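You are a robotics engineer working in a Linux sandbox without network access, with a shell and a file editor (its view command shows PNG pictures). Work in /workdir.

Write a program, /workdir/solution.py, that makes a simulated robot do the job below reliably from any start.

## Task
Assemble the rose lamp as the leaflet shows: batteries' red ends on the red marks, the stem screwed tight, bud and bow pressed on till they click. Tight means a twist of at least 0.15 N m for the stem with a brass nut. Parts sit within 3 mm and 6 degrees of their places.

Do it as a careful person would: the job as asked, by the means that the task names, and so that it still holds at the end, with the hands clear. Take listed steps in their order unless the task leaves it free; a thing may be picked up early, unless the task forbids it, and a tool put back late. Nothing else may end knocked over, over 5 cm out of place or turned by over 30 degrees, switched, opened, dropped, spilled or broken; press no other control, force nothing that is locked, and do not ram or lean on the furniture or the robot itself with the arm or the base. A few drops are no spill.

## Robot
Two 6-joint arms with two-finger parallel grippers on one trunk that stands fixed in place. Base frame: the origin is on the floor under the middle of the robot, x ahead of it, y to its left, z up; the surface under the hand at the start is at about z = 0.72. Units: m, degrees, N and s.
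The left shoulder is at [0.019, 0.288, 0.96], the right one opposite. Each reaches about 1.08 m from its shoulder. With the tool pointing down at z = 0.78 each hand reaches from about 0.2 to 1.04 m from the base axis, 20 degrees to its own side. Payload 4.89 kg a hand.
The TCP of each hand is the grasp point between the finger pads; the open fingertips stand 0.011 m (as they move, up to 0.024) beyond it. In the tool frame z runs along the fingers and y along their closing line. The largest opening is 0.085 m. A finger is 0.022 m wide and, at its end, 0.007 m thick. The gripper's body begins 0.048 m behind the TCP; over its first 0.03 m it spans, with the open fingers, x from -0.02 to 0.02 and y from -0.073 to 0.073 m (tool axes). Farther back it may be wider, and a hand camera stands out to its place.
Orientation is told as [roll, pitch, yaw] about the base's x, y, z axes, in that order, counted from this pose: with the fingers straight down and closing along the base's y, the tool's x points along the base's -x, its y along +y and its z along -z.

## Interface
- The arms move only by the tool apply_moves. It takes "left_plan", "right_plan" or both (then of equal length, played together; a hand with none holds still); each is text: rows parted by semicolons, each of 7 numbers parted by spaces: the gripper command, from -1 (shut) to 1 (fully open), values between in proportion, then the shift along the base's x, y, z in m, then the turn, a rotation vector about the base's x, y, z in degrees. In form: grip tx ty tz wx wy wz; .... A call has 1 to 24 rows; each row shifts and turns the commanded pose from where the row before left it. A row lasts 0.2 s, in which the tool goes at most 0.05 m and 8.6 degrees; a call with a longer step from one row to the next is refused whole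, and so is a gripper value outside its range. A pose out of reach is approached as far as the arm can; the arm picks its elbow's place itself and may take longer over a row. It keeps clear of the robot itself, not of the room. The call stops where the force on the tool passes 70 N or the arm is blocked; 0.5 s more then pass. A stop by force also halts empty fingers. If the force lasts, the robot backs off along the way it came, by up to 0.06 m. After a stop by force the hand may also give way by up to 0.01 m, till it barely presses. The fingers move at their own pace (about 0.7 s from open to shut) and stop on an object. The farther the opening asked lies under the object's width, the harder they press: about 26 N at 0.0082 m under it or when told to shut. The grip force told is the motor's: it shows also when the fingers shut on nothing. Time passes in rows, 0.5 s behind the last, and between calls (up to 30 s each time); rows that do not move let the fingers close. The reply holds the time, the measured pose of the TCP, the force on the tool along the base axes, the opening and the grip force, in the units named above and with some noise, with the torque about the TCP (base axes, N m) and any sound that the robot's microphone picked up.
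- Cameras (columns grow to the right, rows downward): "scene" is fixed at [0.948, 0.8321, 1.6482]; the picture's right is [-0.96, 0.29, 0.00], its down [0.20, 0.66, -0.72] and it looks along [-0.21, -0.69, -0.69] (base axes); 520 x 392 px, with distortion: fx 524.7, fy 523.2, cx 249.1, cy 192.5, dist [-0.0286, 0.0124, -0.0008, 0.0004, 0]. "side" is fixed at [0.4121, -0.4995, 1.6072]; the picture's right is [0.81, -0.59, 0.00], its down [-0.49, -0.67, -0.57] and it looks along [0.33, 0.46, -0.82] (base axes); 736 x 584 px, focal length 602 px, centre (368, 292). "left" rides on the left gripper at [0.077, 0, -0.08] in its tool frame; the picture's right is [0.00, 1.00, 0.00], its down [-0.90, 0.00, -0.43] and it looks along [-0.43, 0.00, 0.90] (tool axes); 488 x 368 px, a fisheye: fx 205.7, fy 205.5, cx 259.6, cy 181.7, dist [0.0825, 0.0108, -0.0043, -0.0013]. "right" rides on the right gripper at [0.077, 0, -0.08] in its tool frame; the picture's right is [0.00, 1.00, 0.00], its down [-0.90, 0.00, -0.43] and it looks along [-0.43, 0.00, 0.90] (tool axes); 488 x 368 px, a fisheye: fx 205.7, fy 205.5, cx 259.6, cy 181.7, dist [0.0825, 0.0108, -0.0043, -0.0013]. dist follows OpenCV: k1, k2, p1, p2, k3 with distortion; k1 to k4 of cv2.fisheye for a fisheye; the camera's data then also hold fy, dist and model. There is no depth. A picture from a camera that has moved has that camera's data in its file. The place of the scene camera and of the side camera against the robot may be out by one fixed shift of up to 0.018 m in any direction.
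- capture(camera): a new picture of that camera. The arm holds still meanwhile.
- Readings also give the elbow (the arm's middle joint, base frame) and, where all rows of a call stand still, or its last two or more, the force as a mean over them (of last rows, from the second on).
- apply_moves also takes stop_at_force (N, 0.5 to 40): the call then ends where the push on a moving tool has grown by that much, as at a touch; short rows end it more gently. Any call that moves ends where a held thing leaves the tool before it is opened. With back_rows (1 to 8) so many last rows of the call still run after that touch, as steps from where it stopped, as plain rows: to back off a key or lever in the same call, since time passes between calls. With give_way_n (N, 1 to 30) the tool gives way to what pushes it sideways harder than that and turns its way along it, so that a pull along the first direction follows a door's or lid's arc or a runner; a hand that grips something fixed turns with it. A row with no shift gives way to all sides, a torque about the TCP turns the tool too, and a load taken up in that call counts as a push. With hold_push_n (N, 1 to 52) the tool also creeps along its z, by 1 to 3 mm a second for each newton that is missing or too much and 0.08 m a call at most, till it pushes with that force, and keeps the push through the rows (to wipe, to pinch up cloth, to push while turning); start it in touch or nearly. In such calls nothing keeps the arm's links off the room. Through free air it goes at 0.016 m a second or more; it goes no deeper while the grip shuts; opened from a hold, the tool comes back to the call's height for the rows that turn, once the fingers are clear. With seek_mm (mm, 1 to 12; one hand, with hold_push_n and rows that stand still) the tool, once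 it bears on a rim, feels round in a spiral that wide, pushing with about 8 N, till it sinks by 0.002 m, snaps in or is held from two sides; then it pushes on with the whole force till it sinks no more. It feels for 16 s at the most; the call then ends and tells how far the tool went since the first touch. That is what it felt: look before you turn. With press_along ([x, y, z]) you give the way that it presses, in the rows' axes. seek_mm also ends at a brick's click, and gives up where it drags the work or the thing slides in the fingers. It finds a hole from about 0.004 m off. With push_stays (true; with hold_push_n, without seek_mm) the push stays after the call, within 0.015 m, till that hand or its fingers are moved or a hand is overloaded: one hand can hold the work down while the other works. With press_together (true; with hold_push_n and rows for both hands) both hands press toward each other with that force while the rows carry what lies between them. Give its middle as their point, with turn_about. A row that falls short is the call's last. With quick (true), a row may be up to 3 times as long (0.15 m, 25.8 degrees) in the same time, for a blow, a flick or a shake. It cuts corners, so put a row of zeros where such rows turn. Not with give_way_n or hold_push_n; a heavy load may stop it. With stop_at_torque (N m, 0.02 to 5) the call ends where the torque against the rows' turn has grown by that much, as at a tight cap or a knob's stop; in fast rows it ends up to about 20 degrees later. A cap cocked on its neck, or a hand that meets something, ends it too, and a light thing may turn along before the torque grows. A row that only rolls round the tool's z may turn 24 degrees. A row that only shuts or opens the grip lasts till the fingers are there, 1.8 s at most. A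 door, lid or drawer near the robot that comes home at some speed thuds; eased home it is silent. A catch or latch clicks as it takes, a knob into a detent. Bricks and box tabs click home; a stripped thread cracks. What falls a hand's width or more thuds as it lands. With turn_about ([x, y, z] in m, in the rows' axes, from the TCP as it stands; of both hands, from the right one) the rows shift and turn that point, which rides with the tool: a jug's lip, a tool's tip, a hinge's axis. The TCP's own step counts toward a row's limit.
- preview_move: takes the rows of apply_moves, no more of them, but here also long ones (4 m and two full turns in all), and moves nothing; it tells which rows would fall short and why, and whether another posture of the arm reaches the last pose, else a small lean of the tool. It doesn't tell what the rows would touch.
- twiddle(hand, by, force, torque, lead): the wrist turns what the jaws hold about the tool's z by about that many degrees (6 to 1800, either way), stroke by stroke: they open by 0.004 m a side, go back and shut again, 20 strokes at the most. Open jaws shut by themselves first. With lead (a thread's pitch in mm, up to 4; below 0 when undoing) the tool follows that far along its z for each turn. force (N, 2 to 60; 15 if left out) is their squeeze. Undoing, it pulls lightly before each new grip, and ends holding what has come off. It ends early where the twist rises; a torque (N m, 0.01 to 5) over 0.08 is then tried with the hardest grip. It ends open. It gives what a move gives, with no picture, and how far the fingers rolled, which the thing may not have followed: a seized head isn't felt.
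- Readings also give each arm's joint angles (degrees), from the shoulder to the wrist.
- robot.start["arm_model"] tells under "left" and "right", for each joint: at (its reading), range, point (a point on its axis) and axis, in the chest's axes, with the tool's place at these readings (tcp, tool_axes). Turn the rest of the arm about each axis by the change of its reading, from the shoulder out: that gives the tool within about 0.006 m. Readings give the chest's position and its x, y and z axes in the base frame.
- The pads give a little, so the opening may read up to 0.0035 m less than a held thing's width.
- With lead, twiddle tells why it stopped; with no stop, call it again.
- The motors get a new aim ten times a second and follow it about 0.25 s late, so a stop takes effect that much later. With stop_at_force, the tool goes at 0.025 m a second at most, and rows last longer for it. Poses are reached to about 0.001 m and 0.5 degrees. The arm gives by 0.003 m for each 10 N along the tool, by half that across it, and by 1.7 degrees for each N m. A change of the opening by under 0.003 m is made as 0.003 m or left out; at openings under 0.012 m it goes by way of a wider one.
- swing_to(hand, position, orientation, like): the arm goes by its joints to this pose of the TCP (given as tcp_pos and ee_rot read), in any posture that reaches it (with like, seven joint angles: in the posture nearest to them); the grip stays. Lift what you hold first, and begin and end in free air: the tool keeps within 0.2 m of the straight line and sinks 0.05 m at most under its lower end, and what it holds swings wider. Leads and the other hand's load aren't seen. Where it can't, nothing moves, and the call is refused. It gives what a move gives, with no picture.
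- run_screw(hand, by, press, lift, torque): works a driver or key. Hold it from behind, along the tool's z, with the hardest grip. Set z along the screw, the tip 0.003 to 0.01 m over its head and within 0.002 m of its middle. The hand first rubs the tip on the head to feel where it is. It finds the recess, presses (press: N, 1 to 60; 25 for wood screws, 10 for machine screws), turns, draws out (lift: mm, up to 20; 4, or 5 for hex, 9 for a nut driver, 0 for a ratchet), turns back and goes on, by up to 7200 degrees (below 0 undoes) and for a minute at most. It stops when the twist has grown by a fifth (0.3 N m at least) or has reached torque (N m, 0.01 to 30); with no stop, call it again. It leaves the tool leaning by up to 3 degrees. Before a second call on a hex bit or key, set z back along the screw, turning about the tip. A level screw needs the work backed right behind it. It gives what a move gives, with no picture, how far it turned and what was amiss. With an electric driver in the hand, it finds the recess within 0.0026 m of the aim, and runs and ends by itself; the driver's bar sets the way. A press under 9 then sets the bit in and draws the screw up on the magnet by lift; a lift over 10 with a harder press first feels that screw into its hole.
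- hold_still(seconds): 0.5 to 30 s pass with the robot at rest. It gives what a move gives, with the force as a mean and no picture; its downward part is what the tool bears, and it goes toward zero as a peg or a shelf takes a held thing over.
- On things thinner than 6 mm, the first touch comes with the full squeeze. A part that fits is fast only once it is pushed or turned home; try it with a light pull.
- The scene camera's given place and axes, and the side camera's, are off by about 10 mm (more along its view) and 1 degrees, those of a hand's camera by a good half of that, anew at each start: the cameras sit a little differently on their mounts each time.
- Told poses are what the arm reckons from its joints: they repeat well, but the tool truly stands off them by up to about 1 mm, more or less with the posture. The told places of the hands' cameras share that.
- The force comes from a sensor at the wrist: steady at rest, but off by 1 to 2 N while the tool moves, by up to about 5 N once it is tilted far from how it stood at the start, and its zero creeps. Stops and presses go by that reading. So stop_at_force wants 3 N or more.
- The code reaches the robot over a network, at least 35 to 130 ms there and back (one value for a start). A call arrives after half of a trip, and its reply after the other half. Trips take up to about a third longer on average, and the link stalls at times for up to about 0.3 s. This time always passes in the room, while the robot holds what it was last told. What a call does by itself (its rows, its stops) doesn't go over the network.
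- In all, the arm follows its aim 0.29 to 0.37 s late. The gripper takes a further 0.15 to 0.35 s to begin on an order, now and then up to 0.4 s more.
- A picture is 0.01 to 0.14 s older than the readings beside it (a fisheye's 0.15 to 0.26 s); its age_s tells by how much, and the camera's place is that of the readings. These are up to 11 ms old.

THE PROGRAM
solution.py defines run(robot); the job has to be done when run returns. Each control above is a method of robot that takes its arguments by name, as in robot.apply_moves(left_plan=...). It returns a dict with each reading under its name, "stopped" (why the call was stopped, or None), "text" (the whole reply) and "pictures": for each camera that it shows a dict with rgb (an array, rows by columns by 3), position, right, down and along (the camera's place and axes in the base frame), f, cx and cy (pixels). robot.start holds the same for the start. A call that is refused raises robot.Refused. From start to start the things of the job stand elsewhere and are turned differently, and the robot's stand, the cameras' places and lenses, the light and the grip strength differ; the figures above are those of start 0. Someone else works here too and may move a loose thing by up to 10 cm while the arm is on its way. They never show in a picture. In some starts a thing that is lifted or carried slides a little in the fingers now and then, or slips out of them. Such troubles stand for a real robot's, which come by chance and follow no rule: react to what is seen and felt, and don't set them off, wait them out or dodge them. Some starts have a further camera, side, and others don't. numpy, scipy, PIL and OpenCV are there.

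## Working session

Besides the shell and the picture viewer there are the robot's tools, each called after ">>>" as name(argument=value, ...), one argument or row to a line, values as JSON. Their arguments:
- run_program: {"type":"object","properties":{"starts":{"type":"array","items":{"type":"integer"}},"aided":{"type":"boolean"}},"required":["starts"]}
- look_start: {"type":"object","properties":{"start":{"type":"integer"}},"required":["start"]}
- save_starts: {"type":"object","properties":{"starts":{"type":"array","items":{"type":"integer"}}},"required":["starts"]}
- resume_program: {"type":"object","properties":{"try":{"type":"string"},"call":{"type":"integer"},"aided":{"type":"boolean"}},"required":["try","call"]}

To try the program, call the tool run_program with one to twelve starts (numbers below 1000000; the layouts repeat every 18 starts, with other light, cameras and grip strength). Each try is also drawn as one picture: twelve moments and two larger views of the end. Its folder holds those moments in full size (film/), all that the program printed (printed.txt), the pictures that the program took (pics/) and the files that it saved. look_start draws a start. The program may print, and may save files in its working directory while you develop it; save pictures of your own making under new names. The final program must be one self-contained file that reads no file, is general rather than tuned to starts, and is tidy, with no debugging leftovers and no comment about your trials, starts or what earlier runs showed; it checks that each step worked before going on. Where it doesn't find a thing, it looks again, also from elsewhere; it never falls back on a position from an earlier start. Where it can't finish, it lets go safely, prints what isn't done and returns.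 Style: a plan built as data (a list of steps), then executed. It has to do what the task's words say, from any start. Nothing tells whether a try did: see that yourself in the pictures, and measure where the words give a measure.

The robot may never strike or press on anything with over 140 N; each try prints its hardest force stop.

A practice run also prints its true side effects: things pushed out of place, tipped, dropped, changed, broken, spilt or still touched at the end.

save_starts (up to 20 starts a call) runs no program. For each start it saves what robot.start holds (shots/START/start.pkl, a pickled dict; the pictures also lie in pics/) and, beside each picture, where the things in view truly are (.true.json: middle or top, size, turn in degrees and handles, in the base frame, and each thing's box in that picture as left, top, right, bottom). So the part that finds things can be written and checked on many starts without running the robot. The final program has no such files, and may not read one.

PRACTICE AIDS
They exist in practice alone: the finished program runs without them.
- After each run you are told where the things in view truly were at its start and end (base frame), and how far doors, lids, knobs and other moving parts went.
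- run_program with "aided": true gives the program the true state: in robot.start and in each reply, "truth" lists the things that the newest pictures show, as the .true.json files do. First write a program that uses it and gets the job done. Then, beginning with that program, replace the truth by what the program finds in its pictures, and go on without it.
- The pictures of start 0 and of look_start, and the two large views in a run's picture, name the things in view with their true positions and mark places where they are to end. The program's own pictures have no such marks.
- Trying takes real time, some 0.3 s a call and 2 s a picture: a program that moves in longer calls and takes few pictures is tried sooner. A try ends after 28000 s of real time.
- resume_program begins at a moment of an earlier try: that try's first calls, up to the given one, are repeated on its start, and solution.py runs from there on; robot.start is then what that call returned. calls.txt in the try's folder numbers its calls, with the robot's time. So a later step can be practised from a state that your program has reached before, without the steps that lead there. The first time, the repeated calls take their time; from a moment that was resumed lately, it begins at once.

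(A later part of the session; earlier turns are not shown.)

```bash
cd /workdir; cat src/10_geometry.py src/15_hand.py src/25_parts.py src/50_arm.py
```

```text
"""Assembles the rose lamp.

Both hand cameras survey the table. Every part is then found by fitting its shape to the
pictures, stood up within reach of the right hand if need be, set on the lamp, pressed
home and gauged by touch. The order of work is the list PLAN at the end of this file.

Lengths are in metres (millimetres where a name or a comment says so), angles in degrees.
A pose is a 4 x 4 matrix; a part's own frame lies in the middle of its foot, z up.
"""
import itertools
import re
from contextlib import suppress
from dataclasses import dataclass
from functools import cached_property

import cv2
import numpy as np
from scipy.optimize import least_squares
from scipy.spatial.transform import Rotation

MM = 0.001
TABLE = 0.72
UP = np.array([0.0, 0.0, 1.0])
DOWN = np.diag([-1.0, 1.0, -1.0])
FULL_OPENING = 0.085


class Setback(Exception):
    """An attempt failed and may be made again."""


class NoWay(Setback):
    """The arm cannot get there; it has not moved."""


# A picture that makes no sense can also upset the reckoning; that is a failed attempt, too.
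TROUBLES = (Setback, ValueError, LookupError, cv2.error)


# ---------------------------------------------------------------- geometry

def unit(vectors):
    return vectors / (np.linalg.norm(vectors, axis=-1, keepdims=True) + 1e-12)


def turn(vector):
    return Rotation.from_rotvec(np.array(vector, float), degrees=True).as_matrix()


def turn_between(first, second):
    return Rotation.from_matrix(second[:3, :3] @ first[:3, :3].T).as_rotvec(degrees=True)


def frame(place=(0, 0, 0), axes=np.eye(3)):
    pose = np.eye(4)
    pose[:3, :3], pose[:3, 3] = axes, place
    return pose


def spun(angle):
    return frame(axes=turn(UP * angle))


def pitched(angle):
    return frame(axes=turn([0, angle, 0]))


def shifted(pose, shift):
    return frame(shift) @ pose


def moved(poses, points):
    """The points, carried along by one pose or by each of many."""
    return points @ np.swapaxes(poses[..., :3, :3], -1, -2) + poses[..., None, :3, 3]


def tilt(pose):
    return np.degrees(np.arccos(np.clip(pose[..., 2, 2], -1, 1)))


def bearing(vector):
    return np.degrees(np.arctan2(vector[1], vector[0]))


def levelled(pose):
    """The pose with its z turned straight up or straight down, whichever is nearer."""
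    axis, angle = unit(np.cross(pose[:3, 2], UP)), (tilt(pose) + 90) % 180 - 90
    return frame(pose[:3, 3], turn(axis * angle) @ pose[:3, :3])


def gap(first, second):
    return np.linalg.norm(first[:3, 3] - second[:3, 3])


def level_gap(first, second):
    return np.linalg.norm(first[:2, 3] - second[:2, 3])


def ring(radius, count):
    angles = np.linspace(0, 2 * np.pi, count, endpoint=False)
    return radius * np.c_[np.cos(angles), np.sin(angles), np.zeros(count)]


def lattice(xs, ys, zs):
    return np.stack(np.meshgrid(xs, ys, zs, indexing="ij"), -1).reshape(-1, 3).astype(float)


def spiral(step, rounds):
    """Level offsets, from the middle outward."""
    return np.vstack([ring(step * i, max(6 * i, 1)) for i in range(rounds + 1)])


SPINS = np.array([spun(angle) for angle in range(0, 360, 15)])


# ---------------------------------------------------------------- the robot's build

SHOULDER = np.array([0.06, -0.42, 0.96])
MIRROR = {"right": np.array([1.0, 1.0, 1.0]), "left": np.array([1.0, -1.0, 1.0])}
LONGEST_SPAN = 0.806
CAMERA, CAMERA_AXIS = np.array([0.077, 0, -0.08]), np.array([-0.43, 0, 0.9])


def tip_reach(opening):
    """How far the fingertips stand beyond the TCP."""
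    return np.sqrt(0.0575 ** 2 - (opening / 2 - 0.0055) ** 2) - 0.033


class Posture:
    """Where an arm's wrist joints and forearm are, for many tool poses at once."""

    def __init__(self, side, poses):
        mirror = MIRROR[side]
        x, z, tcp = (poses[..., :3, i] * mirror for i in (0, 2, 3))
        wrist = tcp - 0.242 * z
        dx, dy = np.moveaxis(wrist - SHOULDER, -1, 0)[:2]
        pan = np.arctan2(dy, dx) - np.arcsin(0.134 / np.maximum(np.hypot(dx, dy), 0.135))
        across = np.stack([-np.sin(pan), np.cos(pan), 0 * pan], -1)
        back = unit(np.cross(across, z))
        bend = wrist + 0.1 * back
        forearm = bend - 0.134 * across
        self.span = np.linalg.norm(forearm - SHOULDER, axis=-1)
        self.inward = unit((SHOULDER - forearm) * [1, 1, 0]) * mirror
        roll = np.arctan2((np.cross(back, x) * z).sum(-1), (back * x).sum(-1))
        self.roll = np.degrees(roll) * mirror[1]
        self.reachable = ((self.span > 0.25) & (self.span < LONGEST_SPAN + 0.004)
                          & (abs(self.roll) < 166) & (abs((z * across).sum(-1)) < 0.9))
        joints = [wrist, bend, (bend + forearm) / 2, forearm - 0.02 * across]
        joints += [forearm + share * (SHOULDER - forearm) for share in (0.1, 0.2, 0.3, 0.4)]
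        self.joints = np.stack(joints, -2) * mirror


def within_reach(side, pose):
    """The pose, drawn toward the shoulder as far as it must be."""
    for _ in range(3):
        posture = Posture(side, pose)
        pose = shifted(pose, posture.inward * max(posture.span - LONGEST_SPAN, 0))
    return pose


def climb(side, pose, level):
    """Poses from this one up to a level, as straight as the arm's reach allows."""
    height = max(level - pose[2, 3], 0)
    lifts = np.linspace(0, height, int(height / 0.024) + 2)[1:]
    return [pose] + [within_reach(side, shifted(pose, UP * lift)) for lift in lifts if lift]


def sweep(side, start, goal):
    """Poses from start to goal that keep the wrist's last joint inside its range."""
    first, last = Posture(side, np.array([start, goal])).roll
    lean = np.cross(start[:3, 2], goal[:3, 2])
    lean = unit(lean) * np.degrees(np.arctan2(np.linalg.norm(lean), start[:3, 2] @ goal[:3, 2]))
    count = int(max(gap(start, goal) / 0.024, (abs(last - first) + np.linalg.norm(lean)) / 7)) + 1
    poses = []
    for share in np.arange(1, count) / count:
        place = start[:3, 3] + share * (goal[:3, 3] - start[:3, 3])
        pose = within_reach(side, frame(place, turn(lean * share) @ start[:3, :3]))
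        poses.append(pose @ spun(first + share * (last - first) - Posture(side, pose).roll))
    return poses + [goal]


def hand_pieces(opening):
    """The gripper as convex blocks in the tool frame, each given by its eight corners."""
    y, tip = opening / 2 / MM, tip_reach(opening) / MM
    finger = [((-11, 11), (y, y + 7.5), tip), ((-11, 11), (y, y + 7.5), tip - 7),
              ((-11, 11), (y, y + 13), tip - 9), ((-11, 11), (y, y + 13), tip - 38),
              ((-15, 15), (y, y + 33), tip - 47), ((-20, 20), (7, 72), -68),
              ((-20, 20), (0, 72), -95)]
    body = [((-14, 14), (-20, 20), -48), ((-22, 22), (-38, 38), -80),
            ((-56, 22), (-38, 38), -82), ((-56, 38), (-38, 38), -98),
            ((-40, 40), (-40, 40), -200)]
    camera = [((63, 98), (-14, 14), -82), ((35, 98), (-14, 14), -118)]
    fingers, rest = ([np.vstack([lattice(*low), lattice(*high)]) * MM
                      for cuts in limbs for low, high in zip(cuts, cuts[1:])]
                     for limbs in ([finger], [body, camera]))
    return fingers + [block * [1, -1, 1] for block in fingers] + rest


def dotted(block, spacing):
    """Points all over the faces of a block."""
    points = block.reshape(2, 2, 2, 3)
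    for _ in range(3):
        count = int(np.linalg.norm(points[:, :, 1] - points[:, :, 0], axis=-1).max() / spacing) + 2
        points = np.linspace(points[:, :, 0], points[:, :, 1], count)
    inner = np.pad(np.ones(np.array(points.shape[:3]) - 2, bool), 1)
    return points[~inner]


def hand_points(opening):
    """Points on the fingers' ends, and on the rest of the hand."""
    ends, rest = [], []
    for block in hand_pieces(opening):
        slim = block[:, 0].max() < 0.012
        (ends if slim else rest).append(dotted(block, 0.005 if slim else 0.016))
    return np.vstack(ends), np.vstack(rest)


def dip(pitch):
    """By how many mm a pitched fingertip's corner lies below its middle."""
    return 11 * abs(np.sin(np.radians(pitch)))


def pinch(opening, height, pitch=0, bite=11):
    """A tool pose in a part's frame. The fingertips stand at the height and reach past the
    part's axis by the bite. All in mm."""
    aside = np.copysign(1, pitch) * (11 * abs(np.cos(np.radians(pitch))) - bite)
    return (shifted(pitched(pitch), np.array([aside, 0, height]) * MM)
            @ frame(UP * tip_reach(opening * MM), DOWN))


# ---------------------------------------------------------------- the kit

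def lathe(*profile, lobes=0):
    """A round body from (radius, height) or (radius, height, depth of its lobes), in mm."""
    circle = ring(1, 60 if max(cut[0] for cut in profile) > 20 else 32)
    wave = np.cos(lobes * np.arctan2(circle[:, 1:2], circle[:, :1]))
    return np.vstack([circle * (r + sum(depth) * wave) + UP * z for r, z, *depth in profile]) * MM


def blade(angle, twist, *ribs, lift=0):
    """A leaf or loop from ribs (distance from the axis, half width, height), in mm."""
    points = [(x, side * y, lift + z + side * y * twist) for x, y, z in ribs for side in (1, -1)]
    return moved(spun(angle), np.array(points) * MM)


def cell(start, end):
    return lathe((6.8, start), (6.8, end))[:, [2, 0, 1]] + UP * 7 * MM


def wall(inner, outer, height):
    """A ring-shaped wall as convex blocks, in mm."""
    arc = lathe((inner, 0), (outer, height)).reshape(2, 60, 3)[:, :6].reshape(-1, 3)
    return [moved(spun(angle), arc) for angle in range(0, 360, 30)]


@dataclass
class Grip:
    width: float            # mm between the fingers
    tips: tuple             # mm from the part's foot up to the fingertips, the best first
    aslant: tuple           # the same for a hand that comes from the side
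    step: float = 15        # turn between the directions in which the fingers may close
    length: float = 0       # mm between the fingers if they must take it by its ends
    bites: tuple = (11, 7, 4.5)     # mm by which the fingers may reach past it, the best first
    offset: float = 0       # mm from its axis to the line on which the fingers close
    foot: float = 0         # mm of its foot that are all the fingers can get at when it lies
    skews: tuple = (0,)     # turns by which the fingers may stand off that line

    def stances(self):
        """Frames on the part in which the fingers close along y, each with its skew."""
        angles = np.arange(0, 360 if self.offset else 180, self.step)
        return [(spun(angle) @ frame([self.offset * MM, 0, 0]) @ spun(flip + skew), skew)
                for angle, flip, skew in itertools.product(angles, (0, 180), self.skews)]


@dataclass(eq=False)
class Part:
    name: str
    pieces: list            # the convex pieces that show in pictures: (colour, points)
    grip: Grip = None
    period: float = 0       # its shape repeats after this turn; 0 for a round part
    rests: tuple = (0,)     # tilts at which it can lie on a table
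    blocks: list = None     # the convex pieces that are in a hand's way, if they are others

    def __post_init__(self):
        self.blocks = self.blocks or [points for _, points in self.pieces]
        self.points = np.vstack(self.blocks)
        self.height = self.points[:, 2].max()

    def middle(self, pose):
        return moved(pose, UP * self.height / 2)[0]

    def focus(self, pose):
        """The point to aim a camera at."""
        return moved(pose, np.vstack([points for _, points in self.pieces])).mean(0)

    def levels(self, pose):
        return moved(pose, self.points)[:, 2]

    def turned(self, pose, axes):
        """The pose with other axes and the same middle."""
        return frame(self.middle(pose) - axes[:, 2] * self.height / 2, axes)

    def grounded(self, pose):
        return shifted(pose, UP * (TABLE - self.levels(pose).min()))

    def rest_poses(self):
        for lean in self.rests:
            for heading in np.arange(0, 360 if lean % 180 else self.period or 1, 15):
                for spin in (90, 270) if lean % 180 and self.period == 360 else (0,):
                    pose = spun(heading) @ pitched(lean) @ spun(spin)
                    yield shifted(self.grounded(pose), UP * 3 * MM)


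BAY = 28.5                  # mm from the base's axis to the middle of a battery
LEAF = (7, 5.7, 13.8), (14, 11.3, 18.3), (22, 10.4, 22.5), (32, 8.3, 23.6), (40.7, 0.5, 25.6)
SEPAL = (10, 4.2, 13.4), (15, 4.9, 13.6), (20, 4.9, 11.3), (23.9, 0.5, 7.8)
LOOP = (8, 5.1, 2), (24.1, 5.1, 13.8), (21.2, 5.1, 17.9)
CELL = [("white", cell(-24.4, 10.5)), ("red", cell(10.5, 23.6))]
NUT, ROD = lathe((12.7, 0), (12.7, 13)), lathe((3.5, 13), (3.5, 77.6))
KNOB, PEG = lathe((10.7, 160.5), (10.7, 179)), lathe((6, 179), (6, 186))
RED_PETALS = lathe((8, 0), (20.8, 10), (25.8, 20, 0.6), (27.8, 34.6, -1), lobes=5)
PINK_PETALS = lathe((7, 0), (13.4, 10), (16.5, 22, -0.5), (17.5, 38.3, 0.9), lobes=4)
BULB = lathe((5.3, 0), (8.1, 9), (8.6, 18), (8.7, 34), (7.6, 40), (3.7, 43.6))

BASE = Part("base", [("brown or white", lathe((62.4, 0), (62, 27), (61.6, 33)))],
            blocks=[lathe((50, 0), (50, 7)), lathe((5, 0), (3, 50)),
                    *wall(50, 60, 23), *wall(56, 62, 33)])
BATTERIES = [Part(name, CELL, Grip(14.1, (3.5,), (2,), 180, 49.5, (11, 4, -4, -13)), 360)
             for name in ("first battery", "second battery")]
COVER = Part("cover", [("green", lathe((54, 0), (54, 4))), ("green", lathe((14, 4), (14, 18)))],
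             Grip(28, (6, 9), (6,)))
STEM = Part("stem", [("gold", NUT), ("green", ROD)], Grip(6.7, (24, 34), (19, 31, 43)), 0, (98, 0),
            [NUT, ROD, lathe((1.7, 78), (1.7, 85))])
SLEEVE = Part("leaf sleeve", [("green", lathe((7.1, 0), (7.1, 34))),
                              ("green", blade(0, -0.32, *LEAF)),
                              ("green", blade(180, -0.32, *LEAF, lift=5.8))],
              Grip(14.1, (10, 18), (21,), 180, foot=10), 360, (0, 90, 180))
CALYX = Part("calyx", [("green", lathe((7, 0), (12.4, 14)))]
             + [("green", blade(72 * i, -0.29, *SEPAL)) for i in range(5)],
             Grip(45.9, (2.5,), (1.5,), 72, bites=(15,), offset=7.4, skews=(0, -10, 10)),
             72, (0, 180))
RED_CUP = Part("red cup", [("red", RED_PETALS)], Grip(54.4, (12, 20), (11,)), 72, (0, 45, 180))
PINK_CUP = Part("pink cup", [("pink", PINK_PETALS)], Grip(35, (27,), (15,)), 90, (0, 80, 180))
BUD = Part("bud", [("cream or glare", BULB)], Grip(17.9, (29.5,), (10, 19, 3), 15, 43.6), 0, (90, 0))
DOME = Part("dome", [("gold or glare", KNOB), ("gold or glare", PEG)], Grip(21.6, (164,), (163,)),
            blocks=[lathe((53.5, 0), (53.5, 159)), KNOB, PEG])
BOW = Part("bow", [("purple", lathe((12, 0), (18, 19), (8, 25)))]
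           + [("purple", blade(45 * i, 0, *LOOP)) for i in range(8)],
           Grip(46.5, (3, 7), (3,)), 45, (0, 40))
KIT = [BASE, COVER, *BATTERIES, STEM, SLEEVE, CALYX, RED_CUP, PINK_CUP, BUD, BOW, DOME]


# ---------------------------------------------------------------- the arms

@dataclass
class Load:
    part: Part
    hold: np.ndarray        # the part's pose in the tool frame
    seen: np.ndarray        # the same as the hand's camera showed it after the grip
    lean: float             # the tilt at which it can be set down

    @property
    def points(self):
        return moved(self.hold, self.part.points)


class Arm:
    def __init__(self, robot, side, table):
        self.robot, self.side, self.table, self.readings = robot, side, table, robot.start
        self.shoulder = SHOULDER * MIRROR[side]
        self.grip, self.calibration = FULL_OPENING, UNCALIBRATED
        self.load, self.sounds = None, []

    def read(self, name):
        return np.array(self.readings[f"{self.side}_{name}"])

    @property
    def pose(self):
        axes = Rotation.from_euler("xyz", self.read("ee_rot"), degrees=True).as_matrix()
        return frame(self.read("tcp_pos"), axes @ DOWN)

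    @property
    def opening(self):
        return float(self.read("opening"))

    @property
    def points(self):
        """Points on the hand and on what it holds, in the tool frame."""
        return np.vstack([*hand_points(self.opening), *([self.load.points] if self.load else [])])

    def call(self, control, **arguments):
        """Works a control of the robot and tells why it stopped early, if it did."""
        try:
            self.readings = control(**arguments)
        except self.robot.Refused as refusal:
            raise Setback(f"the robot refused a move: {refusal}") from refusal
        self.sounds += re.findall(r"\w+", str(self.readings.get("heard") or ""))
        stopped = self.readings["stopped"]
        if self.load and "left the tool" in str(stopped):
            self.readings = self.robot.hold_still(seconds=2)
        if self.load and self.opening < 0.6 * self.load.part.grip.width * MM:
            raise Setback(f"the {self.unload().name} slipped out of the fingers")
        return stopped

    def play(self, rows, **options):
        command = 2 * self.grip / FULL_OPENING - 1
        lines = [" ".join(f"{value:.6f}" for value in (command, *row)) for row in rows]
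        for first in range(0, len(lines), 24):
            plan = {f"{self.side}_plan": "; ".join(lines[first:first + 24])}
            if stopped := self.call(self.robot.apply_moves, **plan, **options):
                return stopped
        return None

    def rows(self, poses, pace):
        rows = []
        for start, end in itertools.pairwise([self.pose, *poses]):
            step = np.r_[(end - start)[:3, 3], turn_between(start, end)]
            count = int(max(gap(start, end) / pace, np.linalg.norm(step[3:]) / 8.4)) + 1
            rows += [step / count] * count
        return rows

    def follow(self, poses, pace=0.025):
        if stopped := self.play(self.rows([*poses, poses[-1]], pace)):
            raise Setback(f"the {self.side} arm was stopped: {stopped}")

    def settle(self, pose, pace=0.015):
        """Goes straight to a pose nearby and corrects what it missed it by."""
        for _ in range(3):
            if gap(self.pose, pose) > 0.0002 or abs(turn_between(self.pose, pose)).max() > 0.25:
                self.follow([pose], pace)

    def feel(self, pose, pace=0.001, force=4):
        """Creeps toward a pose; tells whether a touch ended the move."""
        return bool(self.play(self.rows([pose], pace), stop_at_force=force))

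    def rise(self, height):
        goal = within_reach(self.side, shifted(self.pose, UP * height))
        for _ in range(2):
            if gap(self.pose, goal) > 0.001:
                self.follow([goal], 0.012)

    def open_to(self, opening):
        self.grip = min(opening, FULL_OPENING)
        self.play(np.zeros((1, 6)))

    def closes_on(self, width, play=0.0015):
        """Shuts the fingers; opens them again unless they hold something of about this width."""
        before = self.grip
        self.open_to(0)
        if not (holds := 0.97 * width - 0.0037 < self.opening < 1.06 * width + play):
            self.open_to(before)
        return holds

    def unload(self):
        load, self.load = self.load, None
        self.table.note(load.part, self.pose @ load.hold)
        return load.part

    def release(self, slack):
        """Lets go. A gripper may leave out a small change, so it is asked till it has opened."""
        width = max(self.opening, self.unload().grip.width * MM)
        for extra in np.arange(0, 0.01, 0.0007):
            self.open_to(width + slack + extra)
            if self.opening > width + 0.002:
                return
        raise Setback("the fingers do not open")

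    def look(self):
        self.call(self.robot.hold_still, seconds=0.5)
        picture = self.robot.capture(camera=self.side)["pictures"][self.side]
        return View(picture, self.pose, self.opening, self.calibration)

    def past_load(self, view):
        """The same picture without what the hand holds."""
        view = view.anew(self.calibration)
        if self.load:
            view.hide(self.load.part.blocks, view.tool @ self.load.hold)
        return view

    def effort(self, poses):
        """A cost for how far the wrist must roll to each pose."""
        return abs(Posture(self.side, poses).roll - Posture(self.side, self.pose).roll) / 400

    def twist(self, centre, samples):
        """The torque on the hand about the upright through a point, from now on."""
        twists = []
        for _ in range(samples):
            if twists:
                self.call(self.robot.hold_still, seconds=0.5)
            lever = np.cross(self.read("tcp_pos") - centre, self.read("ft_force"))
            twists.append((self.read("moment") + lever)[2])
        return np.mean(twists)
```

```bash
cd /workdir; cat src/20_vision.py src/30_fit.py src/35_find.py
```

```text
# ---------------------------------------------------------------- pictures

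# Each row bounds a colour from one side. It weighs red over green, green over blue and
# brightness (logarithms, counted from the table's own colour) and adds a constant.
COLOURS = {
    "green": [(-4, 1, 0, -1.1), (-8, 0, 0, -1.6), (0, 5, 0, 1)],
    "red": [(2.5, 0, 0, -1.3), (2, 5, 0, 1.2)],
    "reddish": [(4, 0, 0, -0.9)],
    "pink": [(2, -2.5, 0, -1.2), (4.2, 5, 0, 2.3)],
    "purple": [(-2.5, -3, 0, -1.3), (0, -4, 0, -1.7)],
    "gold": [(-3, 3, 0, -0.7), (8, 0, 0, 1.9)],
    "cream": [(-22, 11, 0.5, -0.9), (0, 8, 1, 1.6), (8, 0, 0, 2.1), (0, -8, 0, 2.4)],
    "white": [(-4, -5, 0, -1.2), (0, 0, 3, 1.8), (0, 6, 0, 2.8), (-8, 0, 0, 0)],
    "glare": [(0, 0, 8, -2.6), (-15, 0, 0, -1.4), (8, 0, 0, 2.4)],
    "dark": [(0.6, -0.6, -2, -0.9)],
    "brown": [(1.5, -4, -2, -0.9)],
    "wood": [(12, 0, 0, 0.8), (-8, 0, 0, 1.7), (0, 8, 0, 1.2), (0, -8, 0, 1.5), (0, 0, 3, 2.1)],
    "shade": [(12, 0, 0, 0.8), (-12, 0, 0, 1.2), (0, 8, 0, 1.2), (0, -8, 0, 2), (0, 0, 3, 3.5)],
    "table": [(20, 0, 0, 1), (-25, 4, 0, 1), (0, 10, 0, 1.1), (0, -10, 0, 1.5), (0, 0, 3, 1.8)],
}
BURNT = 250


def pick(image, pixels):
    """The image's values at pixels given as rows by columns by 2."""
    return cv2.remap(image, pixels.astype(np.float32), None, cv2.INTER_LINEAR)


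@dataclass(eq=False)
class Calibration:
    mount: np.ndarray       # the camera's true pose, seen from the pose that the robot tells
    wood: tuple             # the table's colour as this camera shows it
    doubts: tuple = (0.035,)    # how far from that a picture's own may lie, in turn


UNCALIBRATED = Calibration(np.eye(4), (0.2, 0.32, 5.0), (0.15, 0.1, 0.05, 0.04))


class View:
    """A picture from a hand's camera."""

    def __init__(self, picture, tool, opening, calibration):
        self.picture, self.tool, self.opening, self.calibration = picture, tool, opening, calibration
        axes = Rotation.from_matrix(np.c_[picture["right"], picture["down"], picture["along"]])
        self.pose = frame(picture["position"], axes.as_matrix()) @ calibration.mount
        self.rgb = picture["rgb"]
        self.centre = np.array([picture["cx"], picture["cy"]]) - 0.5
        self.focal = np.array([picture["f"], picture["fy"]])
        self.lens = np.r_[np.array(picture["dist"])[::-1], 1]
        self.likenesses = {}
        self.clear = np.zeros(self.rgb.shape[:2], np.float32)
        cv2.circle(self.clear[3:-3, 3:-3], self.centre.astype(int), int(1.18 * picture["f"]), 1, -1)
        self.hide(hand_pieces(opening)[:-4], tool)

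    def anew(self, calibration):
        return View(self.picture, self.tool, self.opening, calibration)

    def local(self, points):
        return (points - self.pose[:3, 3]) @ self.pose[:3, :3]

    def pixels(self, local):
        off_axis = np.hypot(local[..., :1], local[..., 1:2]) + 1e-12
        angle = np.minimum(np.arctan2(off_axis, local[..., 2:]), 1.5)
        spread = angle * np.polyval(self.lens, angle ** 2) / off_axis
        return self.centre + self.focal * local[..., :2] * spread

    def project(self, points):
        return self.pixels(self.local(points))

    def rays(self, pixels):
        """Directions of pixels in the camera's own frame."""
        flat = (pixels - self.centre) / self.focal
        angles = np.linspace(0, 1.5, 300)
        angle = np.interp(np.hypot(*flat.T), angles * np.polyval(self.lens, angles ** 2), angles)
        return np.c_[unit(flat) * np.sin(angle)[:, None], np.cos(angle)]

    def hide(self, blocks, pose):
        for block in blocks:
            corners = self.project(moved(pose, block)).astype(np.int32)
            hull = cv2.convexHull(corners)
            cv2.fillConvexPoly(self.clear, hull, 0)
            cv2.polylines(self.clear, [hull], True, 0, 6)

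    @cached_property
    def logs(self):
        logs = np.log(self.rgb + np.float32(6))
        return np.dstack([-np.diff(logs), logs[..., 1]])

    @cached_property
    def wood(self):
        """The table's own colour in this picture."""
        red, wood = self.rgb[::3, ::3, 0], self.calibration.wood
        lit = cv2.blur(self.logs, (3, 3))[::3, ::3][(red > 64) & (red < BURNT)]
        for radius in self.calibration.doubts:
            near = lit[np.hypot(*(lit - wood)[:, :2].T) < radius]
            wood = np.median(near, axis=0) if len(near) > 50 else wood
        return wood

    @cached_property
    def tones(self):
        """Colours counted from the table's. Burnt-out wood gets its red back; what is burnt
        out and paler than wood counts as very bright."""
        red, green, bright = np.moveaxis(self.logs - self.wood, -1, 0)
        burnt, blue = self.rgb >= BURNT, bright - green
        wooden = (abs(green) < 0.08) & (burnt[..., 0] | (abs(red) < 0.04))
        pale = blue > np.percentile(np.r_[blue[wooden], 0], 75) + 0.15
        red[burnt[..., 0] & ~pale & (red < 0)] = 0
        bright[burnt[..., 1] & pale] += 0.3
        return np.dstack([red, green, bright, np.ones(red.shape)]).astype(np.float32)

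    def like(self, colour):
        """How much each pixel has this colour (or one of several), from 0 to 1."""
        if colour not in self.likenesses:
            margins = [(self.tones @ np.float32(COLOURS[name]).T).min(-1)
                       for name in colour.split(" or ")]
            self.likenesses[colour] = np.clip(0.5 + np.max(margins, axis=0), 0, 1)
        return self.likenesses[colour]

    def edges(self, inner, pixels, normals, reach):
        """How far along each normal the map `inner` steps down, and whether it does."""
        steps = np.arange(-reach - 1.5, reach + 1.51, 0.25)
        lines = pixels[:, None] + steps[:, None] * normals[:, None]
        level, rgb, steps = pick(inner, lines), np.float32(pick(self.rgb, lines)), steps[6:-6]
        fall = np.clip(level[:, :-12] - level[:, 12:] - 0.2, 0, 0.4)
        strength = fall * np.linalg.norm(rgb[:, 9:-3] - rgb[:, 3:-9], axis=-1)
        best = steps[np.argmax(strength / (1 + (steps / reach) ** 2), axis=1)]
        weights = strength ** 2 * (abs(steps - best[:, None]) < 1.6) + 1e-9
        found = (weights.max(1) > 10) & (abs(best) < reach - 0.4)
        return weights @ steps / weights.sum(1), found


def nudge(values):
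    """The pose that three shifts (mm) and three turns stand for."""
    return frame(values[:3] * MM, turn(values[3:6]))


def crossing(view, points, tangents):
    """Pixels of points on a line, and the line's normals in the picture."""
    pixels = view.project(points)
    return pixels, unit(view.project(points + 1e-4 * unit(tangents)) - pixels)[:, ::-1] * [1, -1]


def shared_features(views):
    """For spots that show in two pictures: the pictures' numbers and the two rays."""
    sift = cv2.SIFT_create(contrastThreshold=0.02, enable_precise_upscale=True)
    rays, looks, pairs = [], [], []
    for view in views:
        mask = cv2.erode(view.clear, np.ones((31, 31))).astype(np.uint8)
        spots, look = sift.detectAndCompute(view.rgb, mask)
        small = [spot.size < 9 for spot in spots]
        rays.append(view.rays(cv2.KeyPoint_convert(spots))[small])
        looks.append(look[small])
    for i, j in itertools.combinations(range(len(views)), 2):
        for best, second in cv2.BFMatcher().knnMatch(looks[i], looks[j], 2):
            if best.distance < 0.72 * second.distance and gap(views[i].pose, views[j].pose) > 0.03:
                pairs.append((i, j, rays[i][best.queryIdx], rays[j][best.trainIdx]))
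    return [np.array(column) for column in zip(*pairs)]


def pad_edges(view, mount, reach):
    """Points on the finger pads' outline (camera frame), where they show, and the normals."""
    y, tip = view.opening / 2 / MM, tip_reach(view.opening) / MM
    lines = np.array([[(-11, y, tip - 33), (-11, y, tip - 6)], [(-6, y, tip), (6, y, tip)],
                      [(9.2, y + 2, tip - 1.8), (9.2, y + 5.5, tip - 1.8)]]) * MM
    lines = moved(view.tool, np.vstack([lines, lines[:, ::-1] * [1, -1, 1]]))
    points = np.linspace(lines[:, 0], lines[:, 1], 8).reshape(-1, 3)
    tangents = np.tile(lines[:, 1] - lines[:, 0], (8, 1))
    pixels, normals = crossing(view.anew(Calibration(mount, view.wood)), points, tangents)
    offsets, found = view.edges(view.like("dark"), pixels, normals, reach)
    return view.local(points)[found], (pixels + offsets[:, None] * normals)[found], normals[found]


def calibrate(views):
    """How the camera truly sits on its mount, from the room's parallax and the finger pads."""
    first, second, rays, other_rays = shared_features(views)
    told = np.array([view.pose for view in views])

    def parallax_errors(values):
        poses = told @ nudge(values)
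        one = np.einsum("nij,nj->ni", poses[first, :3, :3], rays)
        other = np.einsum("nij,nj->ni", poses[second, :3, :3], other_rays)
        planes = np.cross(poses[second, :3, 3] - poses[first, :3, 3], [one, other])
        return views[0].focal[0] * (planes[0] * other).sum(1) / np.sqrt((planes ** 2).sum((0, 2)))

    def errors(values, kept, pads):
        local, pixels, normals = pads
        misses = views[0].pixels(moved(np.linalg.inv(nudge(values)), local)) - pixels
        swelling = values[6] * normals[:, 0] ** 2 + 0.2
        return np.r_[parallax_errors(values)[kept], (misses * normals).sum(1) + swelling]

    values = np.zeros(7)
    for reach in (24, 10, 5, 3, 3):
        pads = zip(*(pad_edges(view, nudge(values), reach) for view in views if view.opening > 0.08))
        given = abs(parallax_errors(values)) < reach / 2, [np.vstack(column) for column in pads]
        values = least_squares(errors, values, args=given, loss="cauchy", f_scale=reach / 12).x
    return Calibration(nudge(values), np.median([view.wood for view in views], axis=0))


# ---------------------------------------------------------------- fitting shapes to pictures

def outline(view, pieces, pose):
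    """For each convex piece: its colour, its points on the shape's outline, and tangents."""
    hulls, found = [], []
    for _, points in pieces:
        local = view.local(moved(pose, points))
        flat = local[:, :2] / np.maximum(local[:, 2:], 0.01)
        order = cv2.convexHull(flat.astype(np.float32), returnPoints=False)[:, 0]
        order = np.r_[order, order[0]]
        rays = unit(local[order])
        hulls.append((points[order], rays, unit(np.cross(rays[:-1], rays[1:]))))
    for (colour, _), (corners, rays, own) in zip(pieces, hulls):
        way = np.r_[0, np.cumsum(np.linalg.norm(np.diff(rays, axis=0), axis=1))]
        spots = np.arange(0, 0.999 * way[-1], max(0.006, way[-1] / 150))
        marks = np.interp(spots, way, range(len(way)))
        tangents = np.diff(corners, axis=0)[marks.astype(int)]
        points = corners[marks.astype(int)] + (marks % 1)[:, None] * tangents
        local = view.local(moved(pose, points))
        shown = pick(view.clear, view.pixels(local)[None])[0] > 0.5
        for _, _, sides in hulls:
            if sides is not own:
                shown &= (local @ sides.T).min(1) < 1e-5
        if shown.any():
            found.append((colour, points[shown], tangents[shown], corners.mean(0)))
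    return found


def traced(view, pieces, pose, reach):
    """The outline's points, their pixels, normals, nearest edges, filling and colours."""
    rows = []
    for colour, points, tangents, middle in outline(view, pieces, pose):
        pixels, normals = crossing(view, moved(pose, points), tangents @ pose[:3, :3].T)
        deepest = points + np.clip(middle - points, -0.008, 0.008)
        inside = view.project(moved(pose, np.linspace(points, deepest, 5)[1:-1]))
        rows.append((points, pixels, normals, *view.edges(view.like(colour), pixels, normals, reach),
                     pick(view.like(colour), inside).mean(0), [colour] * len(points)))
    return [np.concatenate(column) for column in zip(*rows)]


def agreement(views, pieces, pose):
    """How well the pictures bear the pose out, from 0 to 1. Each colour must have its part in it."""
    traces = [trace[3:] for view in views if (trace := traced(view, pieces, pose, 3))]
    if not traces:
        return 0.0
    offsets, found, filled, colours = map(np.concatenate, zip(*traces))
    shares = found * np.minimum(1.5 * filled, 1) / (1 + offsets ** 2)
    weakest = min(np.r_[shares[colours == colour], 1, 1].mean() for colour in set(colours))
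    return min(shares.sum() / (len(shares) + 10), 2 * weakest)


FREE, STANDING, SLIDING = [0, 1, 2, 3, 4, 5], [0, 1, 2, 5], [0, 1, 5]


def fit(views, pieces, pose, freedom, reaches):
    """The pose, moved until the shape's outline lies on the edges in the pictures.

    The last unknown is by how many pixels blur and glare have swollen the outline.
    """
    middle = np.vstack([points for _, points in pieces]).mean(0)
    for reach in reaches:
        pivot, ways = frame(moved(pose, middle)[0]), np.eye(6)[freedom]
        trials = np.array([pivot @ nudge(0.01 * way) @ np.linalg.inv(pivot) @ pose for way in ways])
        slopes, misses = [np.diag([0.15] * len(ways) + [2])], [np.zeros(len(ways) + 1)]
        for view in views:
            if trace := traced(view, pieces, pose, reach):
                points, pixels, normals, offsets, found = trace[:5]
                slope = ((view.project(moved(trials, points)) - pixels) * normals).sum(-1) / 0.01
                slopes.append(np.c_[slope.T, np.ones(len(points))][found])
                misses.append(offsets[found])
        slopes, misses, step = np.vstack(slopes), np.concatenate(misses), misses[0]
        for scale in reach * np.array([1, 0.4, 0.2, 0.2]):
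            weighted = slopes.T / (1 + ((slopes @ step - misses) / scale) ** 2)
            step = np.linalg.solve(weighted @ slopes, weighted @ misses)
        pose = pivot @ nudge(np.clip(step[:-1], -15, 15) @ ways) @ np.linalg.inv(pivot) @ pose
    return pose


def refine(views, part, pose):
    """The fitted pose; level and on the table unless the pictures clearly say otherwise."""
    pose, upright = fit(views, part.pieces, pose, FREE, (5, 4, 3, 3)), part in (BASE, DOME)
    if part in BATTERIES:
        across = unit(np.cross(UP, pose[:3, 0]))
        pose = part.turned(pose, np.c_[pose[:3, 0], across, np.cross(pose[:3, 0], across)])
    if upright or tilt(pose) < 15:
        level = fit(views, part.pieces, part.turned(pose, levelled(pose)[:3, :3]), STANDING, (3, 3))
        loss = agreement(views, part.pieces, pose) - agreement(views, part.pieces, level)
        pose = level if upright or loss < 0.05 or tilt(pose) < 3.5 else pose
    if part.levels(pose).min() < TABLE + 0.0045 or part is BASE:
        return fit(views, part.pieces, part.grounded(pose), SLIDING, (3, 3))
    # Pale parts seem higher than they lie, because their shaded underside fades into the wood.
    return shifted(pose, -UP * 0.002 * (part in (BUD, *BATTERIES)))


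CONVINCING = 0.45
GRID = 0.003
GROUND = lattice(np.arange(0.45, 1.2, GRID), np.arange(-0.66, 0.66, GRID), 0).reshape(250, -1, 3)


def cells(points):
    """Rows and columns of the table's grid under the points."""
    index = np.rint((points[..., :2] - GROUND[0, 0, :2]) / GRID).astype(np.int32)
    return np.clip(index, 0, np.int32(GROUND.shape[:2]) - 1)


def overhead(views, colour, points):
    """How much a level grid of points has a colour, judged mostly from the steepest views."""
    total, weights = np.zeros((2, *points.shape[:2]), np.float32)
    for view in views:
        pixels, away = view.project(points), view.pose[:3, 3] - points
        weight = pick(view.clear, pixels) * away[..., 2] ** 2 / (away ** 2).sum(-1) ** 3
        total += weight * pick(view.like(colour), pixels)
        weights += weight
    return total / (weights + 1e-3)


def best_views(views, point, count=5):
    seeing = [view for view in views if pick(view.clear, view.project(point)[None, None]) > 0.5]
    return sorted(seeing, key=lambda view: np.linalg.norm(view.pose[:3, 3] - point))[:count]


def likely_places(views, part, ground):
    """The ways in which the part can lie, and for each a map of where its colours match."""
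    maps, poses, scores = {}, [], []
    for pose in part.rest_poses():
        poses.append(shifted(pose, -part.middle(pose) * [1, 1, 0]))
        matches = []
        for colour in dict(part.pieces):
            stamp = np.zeros((49, 49), np.float32)
            blocks = [moved(poses[-1], points) for other, points in part.pieces if other == colour]
            for block in blocks:
                corners = np.rint(block[:, 1::-1] / GRID + 24).astype(np.int32)
                cv2.fillConvexPoly(stamp, cv2.convexHull(corners), 1)
            rim = cv2.dilate(stamp, np.ones((5, 5))) - stamp
            key = colour, round(np.vstack(blocks)[:, 2].mean(), 2)
            if key not in maps:
                maps[key] = overhead(views, colour, ground + UP * key[1])
            matches.append(cv2.filter2D(maps[key], -1, stamp / stamp.sum() - rim / rim.sum()))
        scores.append((np.min(matches, axis=0) + np.mean(matches, axis=0)) / 2)
    return poses, np.array(scores)


def find(views, part, allowed, raised, possible):
    """The part's pose, if the pictures show it on an allowed cell, about so far above the table."""
    left, top, width, height = cv2.boundingRect(np.uint8(allowed))
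    window = np.s_[max(top - 24, 0):top + height + 24, max(left - 24, 0):left + width + 24]
    ground, best, found = GROUND[window] + UP * raised, CONVINCING, None
    poses, scores = likely_places(views, part, ground)
    scores *= allowed[window]
    for _ in range(5):
        if scores.max() < 0.08 or best > 0.6:
            break
        spot = ground[np.unravel_index(scores.argmax(), scores.shape)[1:]]
        near = np.linalg.norm(ground - spot, axis=-1) < 0.02
        chosen, local = best_views(views, spot + part.focus(poses[0])), scores[:, near]
        ranked = np.argsort(-local.max(1))
        for lean in part.rests if len(chosen) > 1 else ():
            guesses = [shifted(poses[i], ground[near][local[i].argmax()])
                       for i in ranked if abs(tilt(poses[i]) - lean) < 1]
            for guess in guesses[:4]:
                pose = refine(chosen, part, fit(chosen, part.pieces, guess, STANDING, (9, 6, 4)))
                score = agreement(chosen, part.pieces, pose) - 0.1 * (tilt(pose) > 120)
                if score > best and allowed[tuple(cells(part.middle(pose)))] and possible(pose):
                    best, found = score, pose
        scores[:, near] = 0
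    return found


def marked(view, colour, poses, spot):
    """How much a spot (in mm) on a part has a colour, for each of the part's poses."""
    points = moved(poses, (spiral(1.5, 2) + spot) * MM)
    return pick(view.like(colour), view.project(points)).mean(1)


def right_way_up(views, bow):
    """The bow's pose, turned over if need be: a smooth ring on top of it is its socket's rim."""
    rings = moved(bow, spiral(0.001, 5)[:, None] + ring(0.0105, 32) + UP * BOW.height * (tilt(bow) < 90))
    shades = [pick(view.logs, view.project(rings))[..., 2] for view in views]
    ripple = min(abs(shade - np.roll(shade, 2, axis=1)).mean(1).min() for shade in shades)
    if (ripple < 0.07) == (tilt(bow) > 90):
        return bow
    return refine(views, BOW, fit(views, BOW.pieces, BOW.turned(bow, bow[:3, :3] @ DOWN), FREE, (6, 4)))


def bay_heading(view, base):
    """The base's pose, turned so that x points to the red marks of an empty battery bay."""
    angles = np.arange(-180, 180, 0.5)
    poses = np.array([base @ spun(angle) for angle in angles])
    crosses, squares = (marked(view, "reddish", poses, spot) for spot in ((30, -9, 8), (18, -BAY, 10)))
    crosses, squares = crosses + np.roll(crosses, 360), squares + np.roll(squares, 360)
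    scores = crosses * squares * marked(view, "brown", poses, (-16, -BAY, 16))
    if scores.max() < 0.5:
        raise Setback("no empty bay is in sight")
    best, near = np.argmax(scores - abs(angles) / 600), np.arange(-28, 29)
    return poses[best] @ spun(np.average(near / 2, weights=crosses.take(best + near, mode="wrap")))
```

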